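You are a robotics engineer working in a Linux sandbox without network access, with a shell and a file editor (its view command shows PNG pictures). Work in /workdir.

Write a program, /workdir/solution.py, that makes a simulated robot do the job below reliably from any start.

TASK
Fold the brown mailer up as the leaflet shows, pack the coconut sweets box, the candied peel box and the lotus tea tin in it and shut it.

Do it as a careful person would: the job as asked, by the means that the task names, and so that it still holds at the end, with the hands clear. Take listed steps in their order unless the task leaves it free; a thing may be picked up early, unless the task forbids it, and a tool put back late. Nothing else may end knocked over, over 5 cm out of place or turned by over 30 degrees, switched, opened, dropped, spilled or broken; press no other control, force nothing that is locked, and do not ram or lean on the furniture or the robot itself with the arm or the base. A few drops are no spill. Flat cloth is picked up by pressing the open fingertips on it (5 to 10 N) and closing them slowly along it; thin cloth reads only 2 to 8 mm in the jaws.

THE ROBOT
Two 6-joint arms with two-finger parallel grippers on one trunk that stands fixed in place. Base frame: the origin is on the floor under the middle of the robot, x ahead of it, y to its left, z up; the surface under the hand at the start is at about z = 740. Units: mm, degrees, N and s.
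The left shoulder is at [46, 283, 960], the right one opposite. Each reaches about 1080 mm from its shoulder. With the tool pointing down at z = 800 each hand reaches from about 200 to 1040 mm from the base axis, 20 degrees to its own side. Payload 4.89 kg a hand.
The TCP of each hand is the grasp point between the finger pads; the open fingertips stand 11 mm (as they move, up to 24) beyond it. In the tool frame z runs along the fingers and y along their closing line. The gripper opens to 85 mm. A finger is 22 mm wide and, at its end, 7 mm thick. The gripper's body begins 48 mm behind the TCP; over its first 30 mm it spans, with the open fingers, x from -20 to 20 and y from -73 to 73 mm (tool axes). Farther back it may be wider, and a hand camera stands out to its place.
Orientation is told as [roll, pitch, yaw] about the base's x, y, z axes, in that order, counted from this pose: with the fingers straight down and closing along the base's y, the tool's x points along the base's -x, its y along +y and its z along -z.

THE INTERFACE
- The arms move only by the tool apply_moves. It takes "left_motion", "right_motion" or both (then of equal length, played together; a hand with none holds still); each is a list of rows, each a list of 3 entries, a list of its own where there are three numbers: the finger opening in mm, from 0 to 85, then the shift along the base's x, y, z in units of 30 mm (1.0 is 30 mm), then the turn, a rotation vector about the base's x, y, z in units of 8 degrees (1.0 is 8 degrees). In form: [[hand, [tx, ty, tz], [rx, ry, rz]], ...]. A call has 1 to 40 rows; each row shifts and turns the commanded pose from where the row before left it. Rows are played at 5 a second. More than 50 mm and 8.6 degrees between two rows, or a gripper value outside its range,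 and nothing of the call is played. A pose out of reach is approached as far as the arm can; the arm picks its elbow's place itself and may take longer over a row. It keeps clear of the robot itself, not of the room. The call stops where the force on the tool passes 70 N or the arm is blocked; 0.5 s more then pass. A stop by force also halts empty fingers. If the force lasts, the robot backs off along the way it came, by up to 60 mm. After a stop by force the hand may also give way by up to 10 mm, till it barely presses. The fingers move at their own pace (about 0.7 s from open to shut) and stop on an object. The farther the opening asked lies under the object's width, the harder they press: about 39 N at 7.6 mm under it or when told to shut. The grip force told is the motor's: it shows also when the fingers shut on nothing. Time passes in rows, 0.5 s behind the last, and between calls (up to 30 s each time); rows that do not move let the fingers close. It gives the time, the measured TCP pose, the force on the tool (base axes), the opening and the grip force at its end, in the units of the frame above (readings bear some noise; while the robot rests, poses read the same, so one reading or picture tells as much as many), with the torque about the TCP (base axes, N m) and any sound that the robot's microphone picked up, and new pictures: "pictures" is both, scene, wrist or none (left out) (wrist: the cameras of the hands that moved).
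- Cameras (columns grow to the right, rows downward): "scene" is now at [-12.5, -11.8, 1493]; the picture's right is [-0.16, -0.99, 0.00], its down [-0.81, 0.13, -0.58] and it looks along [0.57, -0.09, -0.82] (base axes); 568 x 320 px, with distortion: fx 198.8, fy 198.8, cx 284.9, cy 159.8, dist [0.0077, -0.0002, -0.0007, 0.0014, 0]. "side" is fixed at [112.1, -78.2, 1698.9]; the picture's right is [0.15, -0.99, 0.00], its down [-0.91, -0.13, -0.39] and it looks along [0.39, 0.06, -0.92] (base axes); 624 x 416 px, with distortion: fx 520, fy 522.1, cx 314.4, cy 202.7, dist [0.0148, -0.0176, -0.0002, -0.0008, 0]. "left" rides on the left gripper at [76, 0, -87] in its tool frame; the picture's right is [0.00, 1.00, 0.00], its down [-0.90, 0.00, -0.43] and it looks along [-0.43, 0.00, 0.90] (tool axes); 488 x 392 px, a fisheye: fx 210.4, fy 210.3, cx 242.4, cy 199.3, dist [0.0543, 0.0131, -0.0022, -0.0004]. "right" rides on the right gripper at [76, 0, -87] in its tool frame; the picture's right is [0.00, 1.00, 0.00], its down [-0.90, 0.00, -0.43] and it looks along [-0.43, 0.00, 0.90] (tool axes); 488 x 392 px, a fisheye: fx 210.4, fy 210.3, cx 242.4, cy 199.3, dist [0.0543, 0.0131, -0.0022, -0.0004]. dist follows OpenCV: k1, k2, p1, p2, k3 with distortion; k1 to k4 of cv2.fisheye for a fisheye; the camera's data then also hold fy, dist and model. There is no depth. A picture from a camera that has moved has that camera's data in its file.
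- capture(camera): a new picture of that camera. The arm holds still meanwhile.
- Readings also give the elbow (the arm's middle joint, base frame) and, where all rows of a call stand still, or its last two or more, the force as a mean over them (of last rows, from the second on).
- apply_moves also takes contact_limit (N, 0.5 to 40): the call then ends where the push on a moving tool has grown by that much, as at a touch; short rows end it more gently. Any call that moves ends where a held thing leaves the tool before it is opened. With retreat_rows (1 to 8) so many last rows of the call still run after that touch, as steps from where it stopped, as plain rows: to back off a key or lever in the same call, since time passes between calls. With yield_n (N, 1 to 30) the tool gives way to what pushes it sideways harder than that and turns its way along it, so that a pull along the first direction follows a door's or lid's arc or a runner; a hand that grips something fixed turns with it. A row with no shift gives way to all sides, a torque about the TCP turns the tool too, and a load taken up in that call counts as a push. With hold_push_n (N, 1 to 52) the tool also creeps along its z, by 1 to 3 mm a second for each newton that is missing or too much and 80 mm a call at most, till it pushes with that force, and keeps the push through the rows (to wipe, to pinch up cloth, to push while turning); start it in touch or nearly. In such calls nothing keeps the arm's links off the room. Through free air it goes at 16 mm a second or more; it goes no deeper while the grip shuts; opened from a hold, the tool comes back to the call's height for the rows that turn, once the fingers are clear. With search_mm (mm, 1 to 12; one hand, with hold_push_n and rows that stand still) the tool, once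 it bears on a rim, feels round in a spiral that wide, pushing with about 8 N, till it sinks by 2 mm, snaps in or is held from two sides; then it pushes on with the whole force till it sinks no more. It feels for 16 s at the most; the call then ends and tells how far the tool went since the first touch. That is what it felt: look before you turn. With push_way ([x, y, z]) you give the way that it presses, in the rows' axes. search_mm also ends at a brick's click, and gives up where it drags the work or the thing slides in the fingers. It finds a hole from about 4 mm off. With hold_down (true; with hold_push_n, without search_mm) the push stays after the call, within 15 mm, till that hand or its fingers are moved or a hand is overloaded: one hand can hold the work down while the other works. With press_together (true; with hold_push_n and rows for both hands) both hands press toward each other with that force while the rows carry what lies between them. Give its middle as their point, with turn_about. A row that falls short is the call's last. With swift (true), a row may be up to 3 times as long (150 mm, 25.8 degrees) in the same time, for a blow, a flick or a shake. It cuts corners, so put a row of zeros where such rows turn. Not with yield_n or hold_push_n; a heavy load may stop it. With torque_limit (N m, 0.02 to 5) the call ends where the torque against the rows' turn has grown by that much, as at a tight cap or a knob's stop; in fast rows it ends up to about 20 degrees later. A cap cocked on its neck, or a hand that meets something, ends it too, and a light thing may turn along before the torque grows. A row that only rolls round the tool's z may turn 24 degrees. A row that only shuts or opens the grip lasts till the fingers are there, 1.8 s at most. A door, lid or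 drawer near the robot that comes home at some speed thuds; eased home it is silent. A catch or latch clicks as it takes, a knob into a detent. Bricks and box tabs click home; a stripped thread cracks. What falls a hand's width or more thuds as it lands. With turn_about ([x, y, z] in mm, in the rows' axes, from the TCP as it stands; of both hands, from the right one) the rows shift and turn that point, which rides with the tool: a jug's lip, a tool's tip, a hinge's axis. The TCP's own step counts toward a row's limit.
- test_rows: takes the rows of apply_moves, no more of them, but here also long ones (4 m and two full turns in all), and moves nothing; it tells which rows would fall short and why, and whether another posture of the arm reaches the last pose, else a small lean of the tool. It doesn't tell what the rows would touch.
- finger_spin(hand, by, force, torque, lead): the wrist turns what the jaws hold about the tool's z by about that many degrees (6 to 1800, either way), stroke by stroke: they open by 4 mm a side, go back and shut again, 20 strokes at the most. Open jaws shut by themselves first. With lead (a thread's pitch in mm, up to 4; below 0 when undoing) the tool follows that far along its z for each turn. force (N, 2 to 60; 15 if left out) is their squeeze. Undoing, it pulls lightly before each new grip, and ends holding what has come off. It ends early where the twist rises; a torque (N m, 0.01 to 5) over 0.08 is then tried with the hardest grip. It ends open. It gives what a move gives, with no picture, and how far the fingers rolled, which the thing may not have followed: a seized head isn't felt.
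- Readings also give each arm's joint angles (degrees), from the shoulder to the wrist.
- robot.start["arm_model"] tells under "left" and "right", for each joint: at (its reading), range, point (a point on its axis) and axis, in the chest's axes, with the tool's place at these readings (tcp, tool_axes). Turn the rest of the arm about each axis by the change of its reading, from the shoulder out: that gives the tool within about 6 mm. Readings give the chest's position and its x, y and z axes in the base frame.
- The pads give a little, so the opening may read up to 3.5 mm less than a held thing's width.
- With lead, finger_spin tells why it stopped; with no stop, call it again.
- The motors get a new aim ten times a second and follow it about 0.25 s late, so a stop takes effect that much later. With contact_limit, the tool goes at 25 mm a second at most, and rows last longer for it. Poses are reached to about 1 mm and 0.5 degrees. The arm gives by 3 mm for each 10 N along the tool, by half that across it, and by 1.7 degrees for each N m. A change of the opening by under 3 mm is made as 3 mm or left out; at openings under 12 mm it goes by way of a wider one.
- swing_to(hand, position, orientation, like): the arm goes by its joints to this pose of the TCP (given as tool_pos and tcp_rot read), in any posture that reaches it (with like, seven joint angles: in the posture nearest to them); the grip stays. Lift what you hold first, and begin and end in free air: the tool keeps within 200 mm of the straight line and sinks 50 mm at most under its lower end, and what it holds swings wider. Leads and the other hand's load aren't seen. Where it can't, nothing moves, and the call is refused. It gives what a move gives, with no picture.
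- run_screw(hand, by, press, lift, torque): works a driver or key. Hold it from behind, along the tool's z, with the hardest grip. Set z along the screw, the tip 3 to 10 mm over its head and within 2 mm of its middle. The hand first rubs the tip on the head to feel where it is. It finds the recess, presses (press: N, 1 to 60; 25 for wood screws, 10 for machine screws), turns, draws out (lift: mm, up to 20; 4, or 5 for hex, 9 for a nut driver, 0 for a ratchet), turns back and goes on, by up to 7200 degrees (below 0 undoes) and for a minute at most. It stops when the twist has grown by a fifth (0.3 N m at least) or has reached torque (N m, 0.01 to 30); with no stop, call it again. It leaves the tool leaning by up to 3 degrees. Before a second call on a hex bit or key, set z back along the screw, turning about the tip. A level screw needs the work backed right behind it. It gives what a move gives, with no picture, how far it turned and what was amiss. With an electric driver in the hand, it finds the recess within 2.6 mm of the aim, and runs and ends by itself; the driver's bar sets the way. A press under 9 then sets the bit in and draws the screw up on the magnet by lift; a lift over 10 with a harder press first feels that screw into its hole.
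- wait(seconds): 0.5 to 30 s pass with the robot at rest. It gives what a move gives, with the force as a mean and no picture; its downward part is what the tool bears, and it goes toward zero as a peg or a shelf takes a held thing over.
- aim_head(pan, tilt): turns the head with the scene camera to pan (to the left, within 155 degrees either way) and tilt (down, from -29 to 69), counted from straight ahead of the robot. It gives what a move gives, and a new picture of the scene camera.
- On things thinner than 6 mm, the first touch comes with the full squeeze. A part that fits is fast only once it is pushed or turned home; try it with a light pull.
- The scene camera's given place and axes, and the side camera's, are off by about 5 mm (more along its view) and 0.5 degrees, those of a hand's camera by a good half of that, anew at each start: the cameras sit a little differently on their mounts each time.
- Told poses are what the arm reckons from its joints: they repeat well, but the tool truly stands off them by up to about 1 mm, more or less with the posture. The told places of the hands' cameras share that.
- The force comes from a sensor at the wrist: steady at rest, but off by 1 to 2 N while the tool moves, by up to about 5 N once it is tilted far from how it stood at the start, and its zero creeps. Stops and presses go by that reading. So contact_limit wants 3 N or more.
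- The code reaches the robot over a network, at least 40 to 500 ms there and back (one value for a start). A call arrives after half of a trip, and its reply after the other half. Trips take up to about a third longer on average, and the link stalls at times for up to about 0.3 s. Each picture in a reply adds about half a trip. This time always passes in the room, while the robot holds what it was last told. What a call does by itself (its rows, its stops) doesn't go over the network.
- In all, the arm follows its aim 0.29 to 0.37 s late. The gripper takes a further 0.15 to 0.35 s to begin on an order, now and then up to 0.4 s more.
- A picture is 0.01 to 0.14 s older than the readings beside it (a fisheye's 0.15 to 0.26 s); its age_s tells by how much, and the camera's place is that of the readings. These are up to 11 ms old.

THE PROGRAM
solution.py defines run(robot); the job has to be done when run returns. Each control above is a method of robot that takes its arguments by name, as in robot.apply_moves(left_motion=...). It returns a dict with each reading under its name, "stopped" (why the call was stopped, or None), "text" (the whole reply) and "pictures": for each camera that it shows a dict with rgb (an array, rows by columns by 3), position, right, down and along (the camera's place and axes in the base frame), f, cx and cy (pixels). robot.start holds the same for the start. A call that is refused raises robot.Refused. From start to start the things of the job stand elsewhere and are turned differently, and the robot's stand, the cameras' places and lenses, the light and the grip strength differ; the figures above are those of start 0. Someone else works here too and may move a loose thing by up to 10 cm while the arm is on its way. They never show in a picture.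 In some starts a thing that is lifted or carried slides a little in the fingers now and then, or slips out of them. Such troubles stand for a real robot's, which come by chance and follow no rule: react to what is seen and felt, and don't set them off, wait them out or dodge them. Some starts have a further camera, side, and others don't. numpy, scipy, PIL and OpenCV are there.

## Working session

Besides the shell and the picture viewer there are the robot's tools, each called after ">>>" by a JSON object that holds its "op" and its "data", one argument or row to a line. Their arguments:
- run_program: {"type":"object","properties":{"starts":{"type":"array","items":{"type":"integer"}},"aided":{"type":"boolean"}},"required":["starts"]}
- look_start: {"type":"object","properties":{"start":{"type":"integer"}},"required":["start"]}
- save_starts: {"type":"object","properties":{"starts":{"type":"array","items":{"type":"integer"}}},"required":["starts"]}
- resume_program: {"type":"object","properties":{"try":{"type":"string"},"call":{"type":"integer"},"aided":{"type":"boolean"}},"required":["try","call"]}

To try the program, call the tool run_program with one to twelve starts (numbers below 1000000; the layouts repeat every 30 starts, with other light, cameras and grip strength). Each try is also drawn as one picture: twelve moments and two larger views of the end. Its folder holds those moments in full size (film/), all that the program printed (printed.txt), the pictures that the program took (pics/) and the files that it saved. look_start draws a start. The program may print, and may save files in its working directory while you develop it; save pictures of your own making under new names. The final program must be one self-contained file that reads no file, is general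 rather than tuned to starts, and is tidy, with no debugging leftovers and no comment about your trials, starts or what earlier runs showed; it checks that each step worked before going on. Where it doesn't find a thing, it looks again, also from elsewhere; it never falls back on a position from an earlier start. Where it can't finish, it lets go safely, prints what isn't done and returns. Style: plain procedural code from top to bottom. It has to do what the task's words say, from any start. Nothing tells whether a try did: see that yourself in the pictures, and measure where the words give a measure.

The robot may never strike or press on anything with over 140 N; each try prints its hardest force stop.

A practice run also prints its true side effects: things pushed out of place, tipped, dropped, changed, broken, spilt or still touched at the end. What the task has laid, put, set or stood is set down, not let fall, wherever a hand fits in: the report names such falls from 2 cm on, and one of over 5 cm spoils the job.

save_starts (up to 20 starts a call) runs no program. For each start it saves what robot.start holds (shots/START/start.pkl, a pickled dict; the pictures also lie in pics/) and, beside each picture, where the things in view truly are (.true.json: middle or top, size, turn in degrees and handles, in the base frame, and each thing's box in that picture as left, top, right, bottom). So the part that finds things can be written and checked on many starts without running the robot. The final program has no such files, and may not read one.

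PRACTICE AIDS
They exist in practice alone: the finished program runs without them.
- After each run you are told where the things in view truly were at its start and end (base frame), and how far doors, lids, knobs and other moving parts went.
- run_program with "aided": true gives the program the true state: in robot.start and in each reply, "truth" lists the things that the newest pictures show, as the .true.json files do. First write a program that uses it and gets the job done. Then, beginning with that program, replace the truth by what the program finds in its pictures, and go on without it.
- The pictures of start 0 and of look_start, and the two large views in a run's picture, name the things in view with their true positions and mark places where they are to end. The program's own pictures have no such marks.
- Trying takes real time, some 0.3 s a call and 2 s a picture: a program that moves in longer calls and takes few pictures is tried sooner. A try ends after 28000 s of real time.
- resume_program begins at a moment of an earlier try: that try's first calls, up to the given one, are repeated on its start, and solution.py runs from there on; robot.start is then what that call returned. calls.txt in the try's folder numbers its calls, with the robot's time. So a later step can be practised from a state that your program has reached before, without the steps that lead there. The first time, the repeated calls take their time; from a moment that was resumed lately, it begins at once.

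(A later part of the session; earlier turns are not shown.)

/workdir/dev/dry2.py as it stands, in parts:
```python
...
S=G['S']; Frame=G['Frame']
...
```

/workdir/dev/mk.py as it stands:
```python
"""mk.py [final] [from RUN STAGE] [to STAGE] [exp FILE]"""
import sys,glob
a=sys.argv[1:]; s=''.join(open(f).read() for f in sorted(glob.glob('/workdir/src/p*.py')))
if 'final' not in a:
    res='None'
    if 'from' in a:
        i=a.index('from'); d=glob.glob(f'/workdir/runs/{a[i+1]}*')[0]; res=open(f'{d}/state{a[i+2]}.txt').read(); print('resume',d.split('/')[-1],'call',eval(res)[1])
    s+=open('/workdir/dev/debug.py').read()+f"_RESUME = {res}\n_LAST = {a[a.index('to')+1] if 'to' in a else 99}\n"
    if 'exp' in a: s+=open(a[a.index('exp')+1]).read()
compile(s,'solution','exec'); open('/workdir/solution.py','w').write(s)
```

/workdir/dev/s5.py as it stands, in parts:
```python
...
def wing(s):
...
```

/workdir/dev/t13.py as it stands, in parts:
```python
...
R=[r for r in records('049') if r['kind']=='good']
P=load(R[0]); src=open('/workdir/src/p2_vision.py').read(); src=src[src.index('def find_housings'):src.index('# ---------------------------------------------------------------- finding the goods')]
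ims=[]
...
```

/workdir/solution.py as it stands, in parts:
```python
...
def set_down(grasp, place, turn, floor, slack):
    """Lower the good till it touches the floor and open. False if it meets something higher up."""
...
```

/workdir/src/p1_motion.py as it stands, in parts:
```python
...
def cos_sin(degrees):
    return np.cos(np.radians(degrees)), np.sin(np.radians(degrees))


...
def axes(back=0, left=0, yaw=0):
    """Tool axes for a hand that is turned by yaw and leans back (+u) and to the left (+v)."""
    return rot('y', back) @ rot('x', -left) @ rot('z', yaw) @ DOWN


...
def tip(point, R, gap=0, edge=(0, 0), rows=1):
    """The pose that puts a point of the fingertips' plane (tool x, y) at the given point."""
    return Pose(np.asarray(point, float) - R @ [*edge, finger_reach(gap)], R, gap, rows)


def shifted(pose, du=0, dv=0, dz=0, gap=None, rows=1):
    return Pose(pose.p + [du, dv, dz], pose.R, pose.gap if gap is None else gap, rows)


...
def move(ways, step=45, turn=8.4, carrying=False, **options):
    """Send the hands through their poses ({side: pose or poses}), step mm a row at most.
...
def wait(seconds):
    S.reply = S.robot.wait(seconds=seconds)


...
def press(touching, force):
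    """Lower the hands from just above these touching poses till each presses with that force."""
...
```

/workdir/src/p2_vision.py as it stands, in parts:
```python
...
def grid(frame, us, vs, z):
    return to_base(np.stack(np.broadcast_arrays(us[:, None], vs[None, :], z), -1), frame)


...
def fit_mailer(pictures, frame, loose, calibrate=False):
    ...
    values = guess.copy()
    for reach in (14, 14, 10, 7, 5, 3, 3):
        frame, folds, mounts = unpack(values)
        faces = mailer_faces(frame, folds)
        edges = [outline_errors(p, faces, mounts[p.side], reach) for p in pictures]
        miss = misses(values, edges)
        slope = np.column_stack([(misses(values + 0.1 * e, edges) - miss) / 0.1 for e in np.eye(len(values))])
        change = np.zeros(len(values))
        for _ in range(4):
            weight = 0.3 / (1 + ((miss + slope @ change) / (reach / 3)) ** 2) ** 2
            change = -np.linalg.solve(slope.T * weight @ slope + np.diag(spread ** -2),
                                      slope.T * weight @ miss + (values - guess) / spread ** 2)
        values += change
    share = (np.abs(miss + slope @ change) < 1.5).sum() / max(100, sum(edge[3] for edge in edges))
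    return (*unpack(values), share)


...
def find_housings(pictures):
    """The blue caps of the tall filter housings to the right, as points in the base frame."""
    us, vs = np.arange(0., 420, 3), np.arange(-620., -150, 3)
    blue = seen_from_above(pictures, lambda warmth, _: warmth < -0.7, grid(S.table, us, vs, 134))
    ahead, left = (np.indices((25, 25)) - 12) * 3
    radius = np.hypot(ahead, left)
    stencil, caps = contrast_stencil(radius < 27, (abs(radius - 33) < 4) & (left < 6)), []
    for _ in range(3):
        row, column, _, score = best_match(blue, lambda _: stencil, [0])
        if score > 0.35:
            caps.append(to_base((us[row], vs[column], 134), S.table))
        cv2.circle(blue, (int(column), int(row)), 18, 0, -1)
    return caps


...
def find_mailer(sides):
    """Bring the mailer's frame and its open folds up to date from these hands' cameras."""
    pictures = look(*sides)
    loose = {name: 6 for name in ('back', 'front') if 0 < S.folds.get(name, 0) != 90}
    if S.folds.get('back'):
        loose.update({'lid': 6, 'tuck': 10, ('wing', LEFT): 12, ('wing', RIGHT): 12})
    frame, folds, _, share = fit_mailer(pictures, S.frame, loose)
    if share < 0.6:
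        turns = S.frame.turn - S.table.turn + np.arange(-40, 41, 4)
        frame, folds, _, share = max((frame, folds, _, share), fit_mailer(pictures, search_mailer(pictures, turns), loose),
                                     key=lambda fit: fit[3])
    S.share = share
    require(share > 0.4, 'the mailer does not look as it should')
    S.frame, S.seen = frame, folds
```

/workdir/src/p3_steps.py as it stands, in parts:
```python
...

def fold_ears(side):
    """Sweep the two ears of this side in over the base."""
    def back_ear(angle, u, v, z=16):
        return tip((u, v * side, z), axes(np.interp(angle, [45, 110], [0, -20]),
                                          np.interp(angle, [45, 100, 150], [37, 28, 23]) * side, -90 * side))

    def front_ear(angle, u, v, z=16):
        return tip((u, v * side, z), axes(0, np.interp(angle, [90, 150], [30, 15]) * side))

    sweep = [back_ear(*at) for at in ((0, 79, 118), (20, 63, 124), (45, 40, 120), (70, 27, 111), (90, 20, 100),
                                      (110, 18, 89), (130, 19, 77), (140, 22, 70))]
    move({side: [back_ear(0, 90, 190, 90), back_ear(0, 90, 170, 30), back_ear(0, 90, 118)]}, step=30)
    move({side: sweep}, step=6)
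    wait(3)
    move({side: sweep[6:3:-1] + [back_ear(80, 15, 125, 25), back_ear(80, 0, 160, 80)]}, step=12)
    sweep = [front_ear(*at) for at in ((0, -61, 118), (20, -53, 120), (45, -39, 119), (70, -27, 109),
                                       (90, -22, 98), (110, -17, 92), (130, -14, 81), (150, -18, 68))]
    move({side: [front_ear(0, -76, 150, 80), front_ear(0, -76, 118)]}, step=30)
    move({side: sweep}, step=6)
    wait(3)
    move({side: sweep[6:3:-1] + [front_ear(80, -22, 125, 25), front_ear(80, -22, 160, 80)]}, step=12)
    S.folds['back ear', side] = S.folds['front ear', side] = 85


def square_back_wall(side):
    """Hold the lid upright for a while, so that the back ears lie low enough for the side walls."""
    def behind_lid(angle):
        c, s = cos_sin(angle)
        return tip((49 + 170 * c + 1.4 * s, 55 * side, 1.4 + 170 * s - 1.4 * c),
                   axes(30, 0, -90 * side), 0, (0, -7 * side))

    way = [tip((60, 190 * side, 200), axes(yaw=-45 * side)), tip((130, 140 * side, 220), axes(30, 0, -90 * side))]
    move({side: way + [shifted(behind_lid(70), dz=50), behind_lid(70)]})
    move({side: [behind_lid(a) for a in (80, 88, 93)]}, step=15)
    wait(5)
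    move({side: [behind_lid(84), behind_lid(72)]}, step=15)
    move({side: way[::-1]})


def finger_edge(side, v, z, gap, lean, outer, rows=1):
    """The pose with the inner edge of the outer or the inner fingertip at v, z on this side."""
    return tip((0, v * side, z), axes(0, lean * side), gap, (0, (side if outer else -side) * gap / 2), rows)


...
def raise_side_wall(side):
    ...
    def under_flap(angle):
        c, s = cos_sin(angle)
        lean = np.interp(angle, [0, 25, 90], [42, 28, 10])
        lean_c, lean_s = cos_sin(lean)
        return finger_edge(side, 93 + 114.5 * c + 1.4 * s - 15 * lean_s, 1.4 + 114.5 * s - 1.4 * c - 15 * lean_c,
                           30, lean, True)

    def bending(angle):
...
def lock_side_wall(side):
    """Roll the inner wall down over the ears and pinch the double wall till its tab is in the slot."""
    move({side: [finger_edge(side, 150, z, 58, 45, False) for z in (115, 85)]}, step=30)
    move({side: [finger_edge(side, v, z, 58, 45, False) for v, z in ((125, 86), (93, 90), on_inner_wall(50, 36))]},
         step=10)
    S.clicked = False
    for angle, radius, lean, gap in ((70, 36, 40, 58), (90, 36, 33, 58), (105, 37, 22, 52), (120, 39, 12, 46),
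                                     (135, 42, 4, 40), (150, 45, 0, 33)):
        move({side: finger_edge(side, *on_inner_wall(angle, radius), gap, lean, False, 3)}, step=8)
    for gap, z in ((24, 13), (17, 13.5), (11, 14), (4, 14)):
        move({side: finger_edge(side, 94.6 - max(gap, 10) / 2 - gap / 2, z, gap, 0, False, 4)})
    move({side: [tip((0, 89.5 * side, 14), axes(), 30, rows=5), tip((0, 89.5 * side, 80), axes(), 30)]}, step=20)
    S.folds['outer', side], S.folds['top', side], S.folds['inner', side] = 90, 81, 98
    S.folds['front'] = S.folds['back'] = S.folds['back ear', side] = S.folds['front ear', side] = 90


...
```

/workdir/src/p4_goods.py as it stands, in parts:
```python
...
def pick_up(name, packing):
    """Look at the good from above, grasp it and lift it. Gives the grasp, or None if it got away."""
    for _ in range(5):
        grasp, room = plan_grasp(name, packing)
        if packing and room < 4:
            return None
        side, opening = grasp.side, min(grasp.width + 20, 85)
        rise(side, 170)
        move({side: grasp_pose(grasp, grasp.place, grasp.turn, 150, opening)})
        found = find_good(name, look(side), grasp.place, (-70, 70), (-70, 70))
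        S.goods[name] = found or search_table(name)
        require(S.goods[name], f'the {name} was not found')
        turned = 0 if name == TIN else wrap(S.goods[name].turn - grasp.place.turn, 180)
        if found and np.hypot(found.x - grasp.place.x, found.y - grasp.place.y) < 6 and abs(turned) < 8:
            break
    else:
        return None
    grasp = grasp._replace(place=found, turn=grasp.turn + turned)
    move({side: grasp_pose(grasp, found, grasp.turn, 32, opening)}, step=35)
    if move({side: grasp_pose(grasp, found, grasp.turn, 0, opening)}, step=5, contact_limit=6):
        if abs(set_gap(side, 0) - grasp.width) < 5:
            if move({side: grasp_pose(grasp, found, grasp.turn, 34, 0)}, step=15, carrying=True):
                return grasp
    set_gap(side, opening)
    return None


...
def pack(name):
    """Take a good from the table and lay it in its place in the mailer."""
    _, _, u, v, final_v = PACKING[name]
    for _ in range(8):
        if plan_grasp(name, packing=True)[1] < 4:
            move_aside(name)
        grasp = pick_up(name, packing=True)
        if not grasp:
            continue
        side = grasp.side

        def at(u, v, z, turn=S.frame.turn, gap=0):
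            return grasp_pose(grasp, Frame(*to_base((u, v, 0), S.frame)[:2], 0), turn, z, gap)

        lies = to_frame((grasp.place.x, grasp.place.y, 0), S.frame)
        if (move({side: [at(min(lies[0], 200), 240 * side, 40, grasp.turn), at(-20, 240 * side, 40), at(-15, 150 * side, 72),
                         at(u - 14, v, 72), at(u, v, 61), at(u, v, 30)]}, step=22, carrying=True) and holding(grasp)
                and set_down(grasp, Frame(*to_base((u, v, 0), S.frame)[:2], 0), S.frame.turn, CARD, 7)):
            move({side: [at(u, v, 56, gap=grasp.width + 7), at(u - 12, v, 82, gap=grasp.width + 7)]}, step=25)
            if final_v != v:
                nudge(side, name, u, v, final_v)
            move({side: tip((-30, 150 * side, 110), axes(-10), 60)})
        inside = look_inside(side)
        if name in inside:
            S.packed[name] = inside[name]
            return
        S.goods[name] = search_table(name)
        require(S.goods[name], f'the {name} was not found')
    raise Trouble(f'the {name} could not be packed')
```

View /workdir/v/a.png

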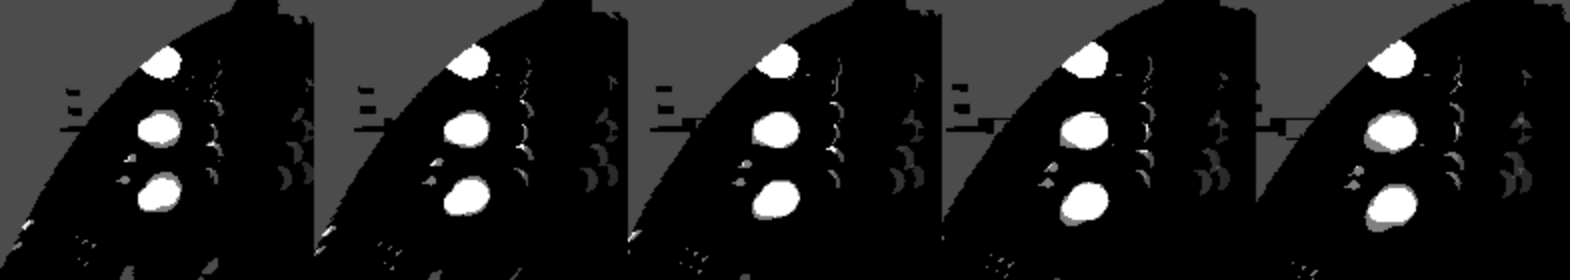

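```bash
cd /workdir && python3 - <<'EOF'
p='src/p2_vision.py'; s=open(p).read()
s=s.replace("grid(S.table, us, vs, 134))","grid(S.table, us, vs, 124))").replace("(us[row], vs[column], 134)","(us[row], vs[column], 124)")
s=s.replace("""    loose = {name: 6 for name in ('back', 'front') if 0 < S.folds.get(name, 0) != 90}""","""    loose = {name: 6 for name in ('back', 'front') if 0 < S.folds.get(name, 0) != 90}""")
open(p,'w').write(s)
p='src/p3_steps.py'; s=open(p).read()
old=s[s.index('def fold_ears'):s.index('def square_back_wall')]
new='''def fold_ears(side):
    """Sweep the two ears of this side in over the base; the hand leans clear of the lid's wing."""
    def at(u, v, back, left, yaw, z=16):
        return tip((u, v * side, z), axes(back, left * side, -yaw * side))

    sweep = [at(*pose) for pose in ((78, 121, 0, 36, 90), (54, 127, 0, 35, 80), (33, 123, -6, 33, 62),
                                    (20, 114, -13, 30, 45), (14, 100, -19, 27, 28), (13, 87, -23, 24, 12),
                                    (18, 75, -26, 20, 0), (22, 68, -27, 18, 0))]
    move({side: [at(88, 190, 0, 25, 90, 90), at(88, 165, 0, 36, 90, 40), at(88, 121, 0, 36, 90)]}, step=30)
    move({side: sweep}, step=6)
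    wait(3)
    move({side: sweep[6:3:-1] + [at(10, 125, -15, 28, 20, 25), at(0, 160, -5, 25, 0, 80)]}, step=12)
    sweep = [at(u, v, 0, left, 0) for u, v, left in ((-61, 118, 30), (-53, 120, 30), (-39, 119, 30), (-27, 109, 30),
                                                     (-22, 98, 30), (-17, 92, 25), (-14, 81, 20), (-18, 68, 15))]
    move({side: [at(-76, 150, 0, 30, 0, 80), at(-76, 118, 0, 30, 0)]}, step=30)
    move({side: sweep}, step=6)
    wait(3)
    move({side: sweep[6:3:-1] + [at(-22, 125, 0, 30, 0, 25), at(-22, 160, 0, 30, 0, 80)]}, step=12)
    S.folds['back ear', side] = S.folds['front ear', side] = 85


'''
s=s.replace(old,new)
s=s.replace('''        lean_c, lean_s = cos_sin(lean)
        return finger_edge(side, 93 + 114.5 * c + 1.4 * s - 15 * lean_s, 1.4 + 114.5 * s - 1.4 * c - 15 * lean_c,
                           30, lean, True)
''','''        down, inward = np.interp(angle, [0, 20, 70, 90], [15, 24, 24, 17]) * np.array(cos_sin(lean))
        return finger_edge(side, 93 + 114.5 * c + 1.4 * s - inward, 1.4 + 114.5 * s - 1.4 * c - down, 30, lean, True)
''')
s=s.replace('''    move({side: [tip((0, 89.5 * side, 14), axes(), 30, rows=5), tip((0, 89.5 * side, 80), axes(), 30)]}, step=20)
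''','''    move({side: [tip((0, 89.5 * side, 14), axes(), 30, rows=5), tip((0, 89.5 * side, 75), axes(), 30)]}, step=20)
    top = tip((12, 89.5 * side, 59.5), axes(-12), 0, (-11, 0))
    move({side: shifted(top, dz=16, rows=4)})
    press({side: top}, 13)
    move({side: shifted(top, -10, 10 * side, 50)}, step=25)
''')
open(p,'w').write(s)
p='src/p4_goods.py'; s=open(p).read()
s=s.replace("    for _ in range(5):\n        grasp, room","    for _ in range(4):\n        grasp, room").replace("    for _ in range(8):\n        if plan_grasp","    for _ in range(4):\n        if plan_grasp")
open(p,'w').write(s)
EOF
python3 dev/dry2.py 300 100 | cut -c1-200 | grep -E "ears|lock|raise|^t " ; python3 dev/mk.py
```

```text
fold_all_ears:23>fold_ears:143 [26] r.w1/H0=18@13 
fold_left_wall:35>raise_side_wall:204 [14] hands=12@14 
fold_right_wall:47>raise_side_wall:204 [14] hands=12@14 
t 567.6000000000004 calls 235 {'lotu': [130.0, -273.0], 'coco': [241.0, 260.0], 'cand': [208.0, -287.0]}
```

>>> {"op": "run_program", "data": {
  "starts": [2,3],
  "aided": true
}}

```text
start 2: the program ran to its end; ended at 334 s after 165 calls; force stops 0; side effects: gift front is still touched; picture: runs/051_start2/film.png
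truly, at the start (base frame, mm): brown mailer middle [437.0, -68.0, 741.0], turned -75.0 degrees; coconut sweets box middle [489.0, 207.0, 751.0], turned 172.0 degrees; brown mailer inside top [440.0, -67.0, 743.0], turned -75.0 degrees; candied peel box middle [515.0, -347.0, 750.0], turned -107.0 degrees; lotus tea tin middle [630.0, -291.0, 752.0], turned -49.0 degrees; filter housing middle [601.0, -428.0, 807.0], turned -90.0 degrees; filter housing middle [496.0, -428.0, 807.0], turned -90.0 degrees; brown mailer left lid wing middle [556.0, 67.0, 741.0], turned to 0.0 degrees (shut 90.0, open 0.0); brown mailer left back ear middle [480.0, 58.0, 741.0], turned to 0.0 degrees (shut 90.0, open 0.0); brown mailer lid middle [581.0, -30.0, 741.0], turned to -0.0 degrees (shut 90.0, open 0.0); brown mailer tuck flap middle [649.0, -12.0, 741.0], turned to -0.0 degrees (shut 90.0, open 0.0); brown mailer back wall middle [510.0, -49.0, 741.0], turned to -0.0 degrees (shut 90.0, open 0.0); yellow end piece middle [571.0, -508.0, 747.0], turned -90.0 degrees; filter housing middle [391.0, -428.0, 807.0], turned -90.0 degrees; leaflet middle [793.0, -61.0, 873.0], turned -90.0 degrees; brown mailer left outer wall middle [406.0, 48.0, 741.0], turned to -0.0 degrees (shut 90.0, open 0.0)
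truly, at the end (base frame, mm): brown mailer middle [427.0, -70.0, 742.0], turned -90.0 degrees; coconut sweets box middle [544.0, 210.0, 751.0], turned 180.0 degrees; brown mailer inside top [431.0, -70.0, 743.0], turned -90.0 degrees; candied peel box middle [515.0, -347.0, 750.0], turned -107.0 degrees; lotus tea tin middle [630.0, -291.0, 752.0], turned -49.0 degrees; brown mailer right front ear middle [399.0, -163.0, 767.0], turned to 81.0 degrees (shut 90.0, open 0.0); brown mailer front wall middle [378.0, -70.0, 768.0], turned to 89.9 degrees (shut 90.0, open 0.0); brown mailer right outer wall middle [428.0, -190.0, 742.0], turned to 0.9 degrees (shut 90.0, open 0.0); brown mailer right wall top middle [428.0, -220.0, 743.0], turned to 0.9 degrees (shut 90.0, open 0.0); brown mailer right inner wall middle [428.0, -249.0, 744.0], turned to 0.4 degrees (shut 90.0, open 0.0); brown mailer right back ear middle [502.0, -181.0, 742.0], turned to 1.3 degrees (shut 90.0, open 0.0); brown mailer back wall middle [503.0, -70.0, 742.0], turned to 0.2 degrees (shut 90.0, open 0.0); brown mailer left front ear middle [399.0, 20.0, 767.0], turned to 89.4 degrees (shut 90.0, open 0.0); brown mailer left inner wall middle [427.0, 17.0, 769.0], turned to 87.2 degrees (shut 90.0, open 0.0); brown mailer left wall top middle [427.0, 20.0, 795.0], turned to 92.0 degrees (shut 90.0, open 0.0); brown mailer left outer wall middle [427.0, 24.0, 768.0], turned to 89.4 degrees (shut 90.0, open 0.0)
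truly, parts that move: brown mailer left lid wing turns from 90 (shut) to 0 (open) degrees: 0 at the start, 0 to 0.2 on the way, 0.2 at the end; brown mailer left back ear turns from 90 (shut) to 0 (open) degrees: 0 at the start, 0 to 0.3 on the way, 0.2 at the end; brown mailer lid turns from 90 (shut) to 0 (open) degrees: -0 at the start, -0 to 3.7 on the way, 0.1 at the end; brown mailer tuck flap turns from 90 (shut) to 0 (open) degrees: -0 at the start, -0 to 0.6 on the way, 0.6 at the end; brown mailer back wall turns from 90 (shut) to 0 (open) degrees: -0 at the start, -0 to 5.1 on the way, 0.2 at the end; brown mailer left outer wall turns from 90 (shut) to 0 (open) degrees: -0 at the start, -0.1 to 90 on the way, 89.4 at the end; brown mailer right lid wing turns from 90 (shut) to 0 (open) degrees: 0 at the start, 0 to 0.1 on the way, 0.1 at the end; brown mailer right back ear turns from 90 (shut) to 0 (open) degrees: 0 at the start, 0 to 5.3 on the way, 1.3 at the end

start 3: the program ran to its end; ended at 628 s after 319 calls; force stops 0; side effects: gift right front ear is still touched; gift right inner is still touched; gift tea does not stay where it was left; gift does not stay where it was left; gift peel does not stay where it was left; gift sweets does not stay where it was left; picture: runs/051_start3/film.png
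truly, at the start (base frame, mm): brown mailer middle [436.0, -34.0, 741.0], turned -87.0 degrees; coconut sweets box middle [430.0, 232.0, 751.0], turned 162.0 degrees; brown mailer inside top [440.0, -34.0, 743.0], turned -87.0 degrees; candied peel box middle [538.0, -273.0, 750.0], turned 38.0 degrees; lotus tea tin middle [631.0, -343.0, 752.0], turned -36.0 degrees; filter housing middle [496.0, -428.0, 807.0], turned -90.0 degrees; filter housing middle [601.0, -428.0, 807.0], turned -90.0 degrees; filter housing middle [391.0, -428.0, 807.0], turned -90.0 degrees; brown mailer right inner wall middle [444.0, -213.0, 741.0], turned to 0.0 degrees (shut 90.0, open 0.0); brown mailer right wall top middle [443.0, -184.0, 741.0], turned to -0.0 degrees (shut 90.0, open 0.0); brown mailer right back ear middle [515.0, -142.0, 741.0], turned to 0.0 degrees (shut 90.0, open 0.0); brown mailer right outer wall middle [442.0, -154.0, 741.0], turned to -0.0 degrees (shut 90.0, open 0.0); yellow end piece middle [481.0, -508.0, 747.0], turned -90.0 degrees; brown mailer right lid wing middle [590.0, -128.0, 741.0], turned to 0.0 degrees (shut 90.0, open 0.0); yellow end piece middle [571.0, -508.0, 747.0], turned -90.0 degrees; brown mailer left back ear middle [505.0, 80.0, 741.0], turned to 0.0 degrees (shut 90.0, open 0.0)
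truly, at the end (base frame, mm): brown mailer middle [515.0, -29.0, 775.0], turned -91.0 degrees; coconut sweets box middle [521.0, -2.0, 799.0], turned 172.0 degrees; brown mailer inside top [519.0, -30.0, 776.0], turned -91.0 degrees; candied peel box middle [518.0, -43.0, 782.0], turned 0.0 degrees; lotus tea tin middle [533.0, -93.0, 765.0], turned 31.0 degrees; brown mailer right front ear middle [486.0, -121.0, 766.0], turned to 90.7 degrees (shut 90.0, open 0.0); brown mailer right inner wall middle [514.0, -149.0, 764.0], turned to 55.3 degrees (shut 90.0, open 0.0); brown mailer right outer wall middle [514.0, -143.0, 741.0], turned to 21.1 degrees (shut 90.0, open 0.0); brown mailer right back ear middle [542.0, -122.0, 766.0], turned to 91.5 degrees (shut 90.0, open 0.0); brown mailer right wall top middle [513.0, -169.0, 745.0], turned to 87.5 degrees (shut 90.0, open 0.0); brown mailer right lid wing middle [545.0, -141.0, 840.0], turned to 93.4 degrees (shut 90.0, open 0.0); brown mailer front wall middle [466.0, -38.0, 799.0], turned to 89.4 degrees (shut 90.0, open 0.0); brown mailer back wall middle [564.0, -39.0, 800.0], turned to 89.5 degrees (shut 90.0, open 0.0); brown mailer lid middle [565.0, -66.0, 869.0], turned to -0.3 degrees (shut 90.0, open 0.0); brown mailer left lid wing middle [547.0, 9.0, 898.0], turned to 93.8 degrees (shut 90.0, open 0.0); brown mailer left wall top middle [516.0, 36.0, 857.0], turned to 87.8 degrees (shut 90.0, open 0.0)
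truly, parts that move: brown mailer right inner wall turns from 90 (shut) to 0 (open) degrees: 0 at the start, 0 to 102.8 on the way, 55.3 at the end; brown mailer right wall top turns from 90 (shut) to 0 (open) degrees: -0 at the start, -0 to 99.1 on the way, 87.5 at the end; brown mailer right back ear turns from 90 (shut) to 0 (open) degrees: 0 at the start, -19.2 to 143.5 on the way, 91.5 at the end; brown mailer right outer wall turns from 90 (shut) to 0 (open) degrees: -0 at the start, -0.2 to 90.4 on the way, 21.1 at the end; brown mailer right lid wing turns from 90 (shut) to 0 (open) degrees: 0 at the start, -1.4 to 158.7 on the way, 93.4 at the end; brown mailer left back ear turns from 90 (shut) to 0 (open) degrees: 0 at the start, -19.2 to 140.2 on the way, 89.4 at the end; brown mailer left lid wing turns from 90 (shut) to 0 (open) degrees: 0 at the start, -8.8 to 159.3 on the way, 93.8 at the end; brown mailer tuck flap turns from 90 (shut) to 0 (open) degrees: -0 at the start, -0 to 16.8 on the way, 9.7 at the end
```

```bash
cd /workdir && cat > dev/logs.sh <<'EOF'
# logs.sh N [pattern]: logs of the last N runs
cd /workdir; for r in $(ls -d runs/* | tail -$1); do echo "== $r"; if [ -n "$2" ]; then grep -E "$2" $r/log.txt; else grep -v "STOP.*held thing left\|set_down.*STOP" $r/log.txt; fi | sed -E 's/ find_good:[0-9]+//; s/ inspect:[0-9]+//; s/ tilt0//; s/ STOP stopped in/ STOP/' | cut -c1-${W:-170}; done; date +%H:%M
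EOF
cat > dev/f.sh <<'EOF'
# f.sh RUN first last [keys regex]: calls of a run, only the angles asked for
cd /workdir; python3 - "$@" <<'PY'
import sys,glob,re
a=sys.argv[1:]; d=glob.glob(f'runs/{a[0]}*')[-1]; keys=a[3] if len(a)>3 else '.*'
for l in open(d+'/full.txt'):
    n=int(l.split()[0])
    if int(a[1])<=n<=int(a[2]):
        l=re.sub(r'<\w+:\d+','',l.rstrip()); l=re.sub(r' ([A-Z]+)=-?\d+',lambda m:m.group(0) if re.fullmatch(keys,m.group(1)) else '',l)
        print(l.replace('{l: ','').replace(',r: ','').replace('}','').replace('stopped in ','')[:190])
PY
EOF
sh dev/logs.sh 2
```

```text
== runs/051_start2
STAGE 0 survey call 0 t=0.0
  lotu 16 sc0.95 at[328,-242],0 err(1.3,-0.7,0) z12
  coco 16 sc0.88 at[185,256],-10 err(-2.4,-1.3,-2) z11
  cand 16 sc0.84 at[213,-298],76 err(1.0,-0.7,3) z10
  table [ 3.022e+02 -5.110e+01  2.000e-01] blank [436.7 -69.5  15. ] Frame(x=437.0, y=-68.0, turn=15.0) 3 {1: [0.3, 1.4, 0.2, 0.1, 0.2, -0.1], -1: [-1.3, -1.7, -1.2, 0.2,
STAGE 1 clear_work_place call 16 t=18.3
  coco 20 sc0.97 at[186,255],-8 err(-1.5,-2.0,0) z11
  coco 31 sc0.96 at[241,258],0 err(-1.4,-2.6,0) z11
  look 35 sh0.97 moved(0.4,0.3,-0.0) err(0.1,-1.2,-0.0) 
  look 44 sh0.93 moved(16.3,-1.1,4.9) err(0.6,-0.9,0.2) 
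  look 53 sh0.93 moved(5.4,-0.4,2.0) err(-0.3,-1.2,0.2) 
  look 62 sh0.94 moved(2.0,0.1,0.9) err(0.3,-0.8,0.1) 
STAGE 2 fold_long_walls call 62 t=83.4
  look 78 sh0.61 moved(-5.2,6.4,4.8) err(0.0,-1.5,-0.1) BW=79 L=0 TF=1 LLW=-3 RLW=2
  look 91 sh0.62 moved(2.3,0.6,-1.2) err(0.3,-1.6,0.7) BW=79 FW=82 L=-1 TF=1 LLW=1 RLW=-4
STAGE 3 fold_all_ears call 91 t=163.5
  look 98 sh0.57 moved(1.5,1.1,0.4) err(1.4,-1.5,0.6) BW=80/0 FW=83/90 L=-0/0 LLW=3/0 RLW=-2
  look 109 sh0.56 moved(-0.9,0.4,0.1) err(0.5,-1.1,0.7) BW=79/0 FW=84/90 L=-1/0 TF=-0 LLW=3/0 RLW=-2
  look 118 sh0.64 moved(0.5,0.8,0.4) err(0.8,-0.8,0.7) BW=79/0 FW=84/90 L=-1/0 LLW=-1
  look 129 sh0.55 moved(0.2,-0.1,-0.0) err(0.1,0.2,0.7) BW=79/0 FW=84/90 L=-1/0 LLW=-1
STAGE 4 fold_left_wall call 129 t=262.2
    159 t328 press:156<lock_side_wall:717 {l: [-1,-1,16],r: [1,0,0]} g0.0,2.8 FW=90 LFE=90 LIW=88 LOW=90 LWT=92 RFE=81 box[-1,0],-1 heard: click
  look 165 sh0.27 moved(0.0,0.0,0.0) err(1.1,0.2,0.7) BW=79/0 FW=84/90 LBE=85 LFE=85/89 L=-1 LLW=-1
FAILED FW=90 LFE=89 LIW=87 LOW=89 LWT=92 RFE=81 box[-1,0],-1
                ~~~^^^^^^^^^^^^^^^^
  File "solution.py", line 492, in find_mailer
    require(share > 0.4, 'the mailer does not look as it should')
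    ~~~~~~~^^^^^^^^^^^^^^^^^^^^^^^^^^^^^^^^^^^^^^^^^^^^^^^^^^^^^^
  File "solution.py", line 515, in require
    raise Trouble(what)
<run_path>.Trouble: the mailer does not look as it should

== runs/051_start3
STAGE 0 survey call 0 t=0.0
  lotu 16 sc0.94 at[328,-298],0 err(-0.7,0.5,0) z12
  coco 16 sc0.84 at[127,277],-18 err(-0.7,-0.0,0) z11
  cand 16 sc0.81 at[235,-224],38 err(-0.7,4.0,0) z10
  table [302.3 -45.    0. ] blank [435.9 -34.    2.5] Frame(x=436.0, y=-34.0, turn=3.0) 3 {1: [2.4, -0.6, 3.0, 0.3, 0.2, 0.2], -1: [-3.1, -0.8, 0.6, 0.1, -0.5, 0.3]}
STAGE 1 clear_work_place call 16 t=17.8
  coco 20 sc0.95 at[127,275],-20 err(-0.3,-2.2,-2) z11
  coco 31 sc0.94 at[240,259],2 err(0.3,-2.0,2) z11
  cand 35 sc0.95 at[235,-228],40 err(-1.1,0.5,2) z10
  cand 46 sc0.95 at[242,-228],-2 err(-0.2,0.5,-2) z10
  look 50 sh0.97 moved(-0.0,-0.2,0.0) err(-0.1,-0.2,-0.5) 
  look 59 sh0.94 moved(9.8,4.9,1.1) err(-0.8,-0.1,0.1) 
  look 68 sh0.96 moved(2.2,1.0,0.4) err(-0.5,0.0,-0.6) 
STAGE 2 fold_long_walls call 68 t=94.2
  look 85 sh0.93 moved(-7.3,3.6,2.0) err(-0.8,-0.4,0.4) BW=82 L=5/1 TF=-1/0 LLW=-8/-9 RLW=1/0
  look 98 sh0.97 moved(1.0,0.5,-1.0) err(-0.8,0.2,-0.6) BW=81 FW=83 L=6/1 TF=-1/0 LLW=-7/-9 RLW=2/0
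STAGE 3 fold_all_ears call 98 t=177.8
  look 105 sh0.79 moved(0.1,1.4,0.2) err(0.5,0.4,0.2) BW=80/82 FW=83/90 L=5/1 TF=-1 LLW=-7/-9 RLW=1/0
  look 116 sh0.80 moved(-0.6,-0.1,-0.1) err(-0.1,0.3,0.0) BW=78/78 FW=84/90 L=2/1 TF=0 LLW=-9/-9 RLW=0/0
  look 125 sh0.92 moved(2.6,-1.1,0.1) err(-0.1,-0.1,0.1) BW=78/78 FW=84/90 L=1/1 TF=2 LLW=-6/-9 RLW=0/0
  look 136 sh0.91 moved(-0.2,0.3,0.1) err(-0.3,-0.8,0.1) BW=78/78 FW=84/90 L=1/1 TF=2 LLW=-7/-9 RLW=0/0
STAGE 4 fold_left_wall call 136 t=278.6
    166 t347 press:156<lock_side_wall:717 {l: [-1,1,16],r: [-1,1,-1]} g0.0,2.7 FW=90 LBE=90 LFE=90 LIW=94 LLW=-9 LOW=90 LWT=85 RBE=81 RFE=81 box[-1,0],-0 heard: click
  look 171 sh0.86 moved(-0.4,-0.4,-0.2) err(0.3,-0.2,-0.0) L=-1/1 TF=1 LLW=-9/-9 RLW=-1/0
STAGE 5 fold_right_wall call 171 t=351.8
  look 178 sh0.88 moved(-0.5,0.6,-0.1) err(-0.2,-0.5,-0.1) L=-1/1 TF=1/0 LLW=-11/-9 RLW=-2/0
  look 183 sh0.86 moved(-0.8,1.1,0.1) err(-0.9,0.6,0.1) L=-1/1 TF=1 LLW=-11/-9 RLW=-1/0
  look 211 sh0.69 moved(0.1,0.5,-0.1) err(-0.8,1.1,-0.0) L=-2/-1 TF=16 LLW=-11/-9 RLW=-4/-1
  look 218 sh0.73 moved(0.2,-1.0,-0.5) err(-0.8,1.0,-0.5) L=-2/-1 TF=16/17 LLW=-9/-9 RLW=-4/-1
STAGE 6 pack_goods call 218 t=435.3
  lotu 222 sc0.95 at[329,-298],0 err(-0.2,-0.5,0) z12
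  lotu 239 sc0.72 at[21,-52],-1 err(-1.8,1.3,0) z15
  look 244 sh0.73 moved(-0.4,-1.1,0.1) err(-1.2,-0.1,-0.5) L=-2/-1 TF=16/17 LLW=-9/-9 RLW=-4/-1
  coco 248 sc0.95 at[239,259],0 err(-0.7,-1.6,0) z11
  lotu 265 sc0.81 at[20,-52],-0 err(-2.1,0.2,0) z15
  coco 265 sc0.88 at[7,57],-10 err(0.3,-1.2,-1) z14
  look 270 sh0.75 moved(-0.1,0.3,-0.0) err(-0.2,0.2,-0.5) L=-2/-1 TF=17/17 LLW=-9/-9 RLW=-3/-1
  cand 274 sc0.96 at[241,-227],0 err(-1.1,1.0,0) z10
  lotu 287 sc0.69 at[20,-51],-1 err(-2.2,2.0,0) z15
  coco 287 sc0.95 at[5,59],-9 err(-1.2,0.6,0) z14
  cand 287 sc0.65 at[9,-3],-5 err(3.2,2.1,-4) z13
  look 292 sh0.75 moved(0.2,-0.1,-0.0) err(-1.0,0.1,-0.5) L=-2/-1 TF=17/17 LLW=-9/-9 RLW=-4/-1
STAGE 7 fold_wings call 292 t=557.3
  look 304 sh0.73 moved(-1.4,0.4,-0.5) err(-0.4,0.4,-0.0) LLW=96/94 L=-1/-0 TF=10/10 RLW=-3/-1
  look 316 sh0.75 moved(-1.7,-0.1,-0.5) err(-1.1,0.3,-0.5) LLW=95/94 RLW=98/95 L=-2/-1 TF=11/10
STAGE 8 fold_tuck call 316 t=621.7
FAILED BW=90 FW=89 LLW=94 LWT=88 RBE=92 RFE=91 RIW=55 RLW=93 ROW=21 RWT=88 box[8,13],0
    ~~~~~~~~~~~~~~^^
  File "solution.py", line 750, in hold_side_wall
    require(7 < set_gap(RIGHT, 3) < 13, 'the side wall is not in the jaws')
    ~~~~~~~^^^^^^^^^^^^^^^^^^^^^^^^^^^^^^^^^^^^^^^^^^^^^^^^^^^^^^^^^^^^^^^^
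  File "solution.py", line 515, in require
    raise Trouble(what)
<run_path>.Trouble: the side wall is not in the jaws

15:14
```

```bash
cd /workdir && sh dev/f.sh 051_start2 63 75 'BW|L|TF|FW'; echo; sh dev/f.sh 051_start3 69 76 'BW|L|TF|FW'; echo; sh dev/f.sh 051_start3 146 166 'BW|L[OIW][WT]|L.E' | sed -n '9,21p';  echo; sh dev/f.sh 051_start3 186 209 'BW|TF|R[OIW][WT]|R.E'
```

```text
63 t87 fold_back_wall:583 [0,-1,2][0,0,1] g85.0,0.0  box[0,1],-0
64 t89 fold_back_wall:585 [0,-1,4][0,-1,1] g85.0,0.0  box[-2,1],-0
65 t90 fold_back_wall:586 [0,-2,4][0,-1,0] g85.0,0.0  box[-2,1],-0
66 t93 fold_back_wall:587 [3,2,10][0,-1,0] g86.4,0.0 BW=5 box[-3,7],4
67 t99 fold_back_wall:588 [2,1,8][0,-1,1] g86.4,0.0  box[-5,7],5
68 t101 fold_back_wall:589 [0,0,1][0,0,1] g60.5,0.0  box[-5,8],5
69 t102 fold_back_wall:590 [-3,0,14][0,0,0] g61.6,0.0  box[-5,7],5
70 t110 fold_back_wall:591 [-3,0,14][0,0,1] g61.6,0.0  box[-5,7],5
71 t112 fold_back_wall:593 [-3,1,14][0,0,0] g61.6,0.0  box[-5,7],5
72 t119 fold_back_wall:594 [-3,1,14][0,0,0] g61.6,0.0  box[-5,7],5
73 t122 fold_back_wall:595 [-3,1,14][0,1,1] g61.6,0.0  box[-5,7],5
74 t123 fold_back_wall:597 [-1,1,0][0,0,0] g60.5,0.0  box[-5,8],5
75 t127 inspect:508 [-1,0,0][0,0,0] g60.5,59.5  box[-5,8],5

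69 t98 fold_back_wall:583 [1,-1,0][-2,3,-1] g85.0,0.0  box[0,0],1
70 t100 fold_back_wall:585 [2,0,2][-2,3,-1] g85.0,0.0  box[-2,0],1
71 t101 fold_back_wall:586 [2,-1,2][-1,3,-1] g85.0,0.0  box[-2,0],1
72 t104 fold_back_wall:587 [3,0,9][-2,2,-2] g87.0,0.0 BW=8 L=6 box[-1,2],2
73 t110 fold_back_wall:588 [2,0,7][-1,2,-2] g86.2,0.0 BW=36 box[-4,2],3
74 t112 fold_back_wall:589 [1,0,-1][-1,2,-2] g60.5,0.0 BW=36 box[-6,3],3
75 t114 fold_back_wall:590 [-3,1,18][-1,3,-2] g59.7,0.0 BW=36 box[-6,3],3
76 t122 fold_back_wall:591 [-1,1,17][2,1,2] g62.0,0.0 BW=124 box[-6,4],3

154 t326 lock_side_wall:711 [1,0,2][-2,0,2] g46.4,2.7 BW=82 LBE=91 LFE=89 LIW=48 LOW=85 LWT=73 box[-1,0],-0
155 t328 lock_side_wall:711 [0,0,2][-1,2,-1] g40.6,2.7 BW=82 LBE=89 LFE=89 LIW=48 LOW=88 LWT=86 box[-1,0],-0
156 t329 lock_side_wall:711 [1,-1,0][-1,1,-1] g31.6,2.7 BW=82 LBE=89 LFE=89 LIW=64 LOW=88 LWT=87 box[-1,1],-0
157 t331 lock_side_wall:713 [1,1,3][-1,2,-2] g21.8,2.7 BW=82 LBE=91 LFE=89 LIW=76 LOW=89 LWT=87 box[-1,0],-0 STOP row 4 (left hand): the held thing left the tool; the commanded p
158 t333 lock_side_wall:713 [1,1,0][-2,1,-1] g23.8,2.7 BW=82 LBE=90 LFE=89 LIW=74 LOW=89 LWT=86 box[-1,0],-0
159 t335 lock_side_wall:713 [1,1,0][-2,0,-1] g15.2,2.7 BW=82 LBE=89 LFE=89 LIW=98 LOW=89 LWT=74 box[-1,0],-0
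160 t336 lock_side_wall:713 [0,0,0][-1,1,-1] g14.8,2.7 BW=82 LBE=89 LFE=89 LIW=108 LOW=90 LWT=70 box[-1,0],-0 STOP row 4 (left hand): the held thing left the tool; the commanded p
161 t338 lock_side_wall:713 [1,0,0][-2,0,-1] g10.9,2.7 BW=82 LBE=89 LFE=89 LIW=108 LOW=90 LWT=70 box[-1,0],-0
162 t340 lock_side_wall:713 [1,1,0][-2,0,-1] g9.4,2.7 BW=82 LBE=90 LFE=90 LIW=110 LOW=90 LWT=70 box[-1,0],-0
163 t343 lock_side_wall:714 [0,0,-1][-1,1,-1] g30.4,2.7 LBE=89 LFE=89 LIW=107 LOW=90 LWT=71 box[-1,0],-0
164 t344 lock_side_wall:716 [0,-1,0][-1,1,-1] g0.0,2.7 LBE=89 LFE=89 LIW=107 LOW=90 LWT=72 box[-1,0],-0
165 t345 press:154 [0,-1,1][-1,2,-1] g0.0,2.7 LBE=89 LFE=89 LIW=107 LOW=90 LWT=72 box[-1,0],-0
166 t347 press:156 [-1,1,16][-1,1,-1] g0.0,2.7 LBE=90 LFE=90 LIW=94 LOW=90 LWT=85 box[-1,0],-0 heard: click

186 t376 raise_side_wall:694 [0,0,1][-1,1,-2] g3.1,30.0 RBE=81 RFE=81 RIW=10 ROW=18 RWT=12 box[1,-1],-0
187 t379 raise_side_wall:696 [0,1,0][0,0,-1] g2.7,30.0 RIW=6 ROW=87 RWT=6 box[1,-1],-0
188 t383 raise_side_wall:697 [1,1,0][-1,0,1] g3.1,30.0 BW=87 RBE=90 RIW=10 ROW=90 RWT=88 box[2,0],1
189 t387 raise_side_wall:698 [1,1,0][0,0,1] g3.1,30.0 BW=87 RBE=90 RIW=10 ROW=90 RWT=89 box[2,-1],-0
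190 t390 raise_side_wall:699 [0,-1,0][-2,2,-2] g2.7,30.0 BW=88 ROW=50 RWT=49 box[1,-2],-0
191 t392 lock_side_wall:705 [0,-1,0][-3,2,-2] g2.7,58.1 RBE=84 ROW=50 RWT=49 box[0,-2],-0
192 t394 lock_side_wall:706 [0,0,-1][-3,2,-1] g2.7,58.1 RBE=88 RFE=89 ROW=80 RWT=61 box[0,-1],-0
193 t396 lock_side_wall:711 [0,0,0][-2,2,-1] g2.7,58.1 RBE=89 RFE=89 RIW=4 ROW=83 RWT=70 box[0,-1],-0
194 t397 lock_side_wall:711 [1,-1,-1][-3,2,0] g2.7,58.1 RBE=89 RFE=89 RIW=6 ROW=83 RWT=84 box[0,-2],-0
195 t399 lock_side_wall:711 [1,-1,-1][-2,1,0] g2.7,51.9 RBE=89 RFE=89 RIW=8 ROW=87 RWT=93 box[0,-1],-0
196 t400 lock_side_wall:711 [0,1,-1][0,-3,4] g3.1,44.1 RBE=89 RFE=89 RIW=14 ROW=88 RWT=99 box[1,0],-0
197 t402 lock_side_wall:711 [-2,11,0][2,-13,15] g3.5,40.6 RBE=89 RFE=89 RIW=28 ROW=88 RWT=98 box[3,4],3
198 t403 lock_side_wall:711 [-1,7,0][1,-9,8] g3.5,32.8 RBE=89 RFE=89 RIW=50 ROW=89 RWT=98 box[4,3],3
199 t405 lock_side_wall:713 [-1,6,-2][0,-3,8] g3.5,25.0 RBE=89 RFE=89 RIW=61 ROW=89 RWT=98 box[4,3],3
200 t408 lock_side_wall:713 [2,0,-2][-2,1,6] g3.5,22.2 RBE=89 RFE=89 RIW=66 ROW=89 RWT=95 box[3,0],2
201 t409 lock_side_wall:713 [3,-3,-2][-4,5,7] g3.1,19.9 RBE=89 RFE=89 RIW=78 ROW=89 RWT=87 box[3,-1],2
202 t411 lock_side_wall:713 [3,-2,-1][-4,4,7] g3.1,19.5 RBE=89 RFE=89 RIW=79 ROW=89 RWT=86 box[3,-1],2
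203 t414 lock_side_wall:714 [1,1,4][-1,0,-1] g3.1,29.6 RBE=89 RFE=89 RIW=103 ROW=89 RWT=71 box[1,-1],-0
204 t416 lock_side_wall:716 [1,0,3][-1,0,-1] g2.7,0.0 RBE=89 RFE=89 RIW=102 ROW=89 RWT=71 box[0,-1],-0
205 t417 press:154 [0,0,4][-1,0,0] g2.7,0.0 RBE=89 RFE=89 RIW=102 ROW=89 RWT=72 box[0,-1],-0
206 t419 press:156 [1,-2,2][-3,-1,16] g2.7,0.0 RBE=89 RFE=89 RIW=100 ROW=89 RWT=73 box[0,-1],-0
207 t420 press:161 [0,-1,2][-2,2,12] g2.7,0.0 RBE=89 RFE=89 RIW=100 ROW=89 RWT=73 box[0,-1],-0
208 t421 lock_side_wall:718 [1,1,2][-1,0,-1] g2.7,0.0 RFE=89 RIW=100 ROW=89 RWT=73 box[1,-1],-0
209 t424 inspect:508 [0,1,4][0,0,-1] g2.7,60.5 BW=89 RFE=86 box[1,-1],-0
```

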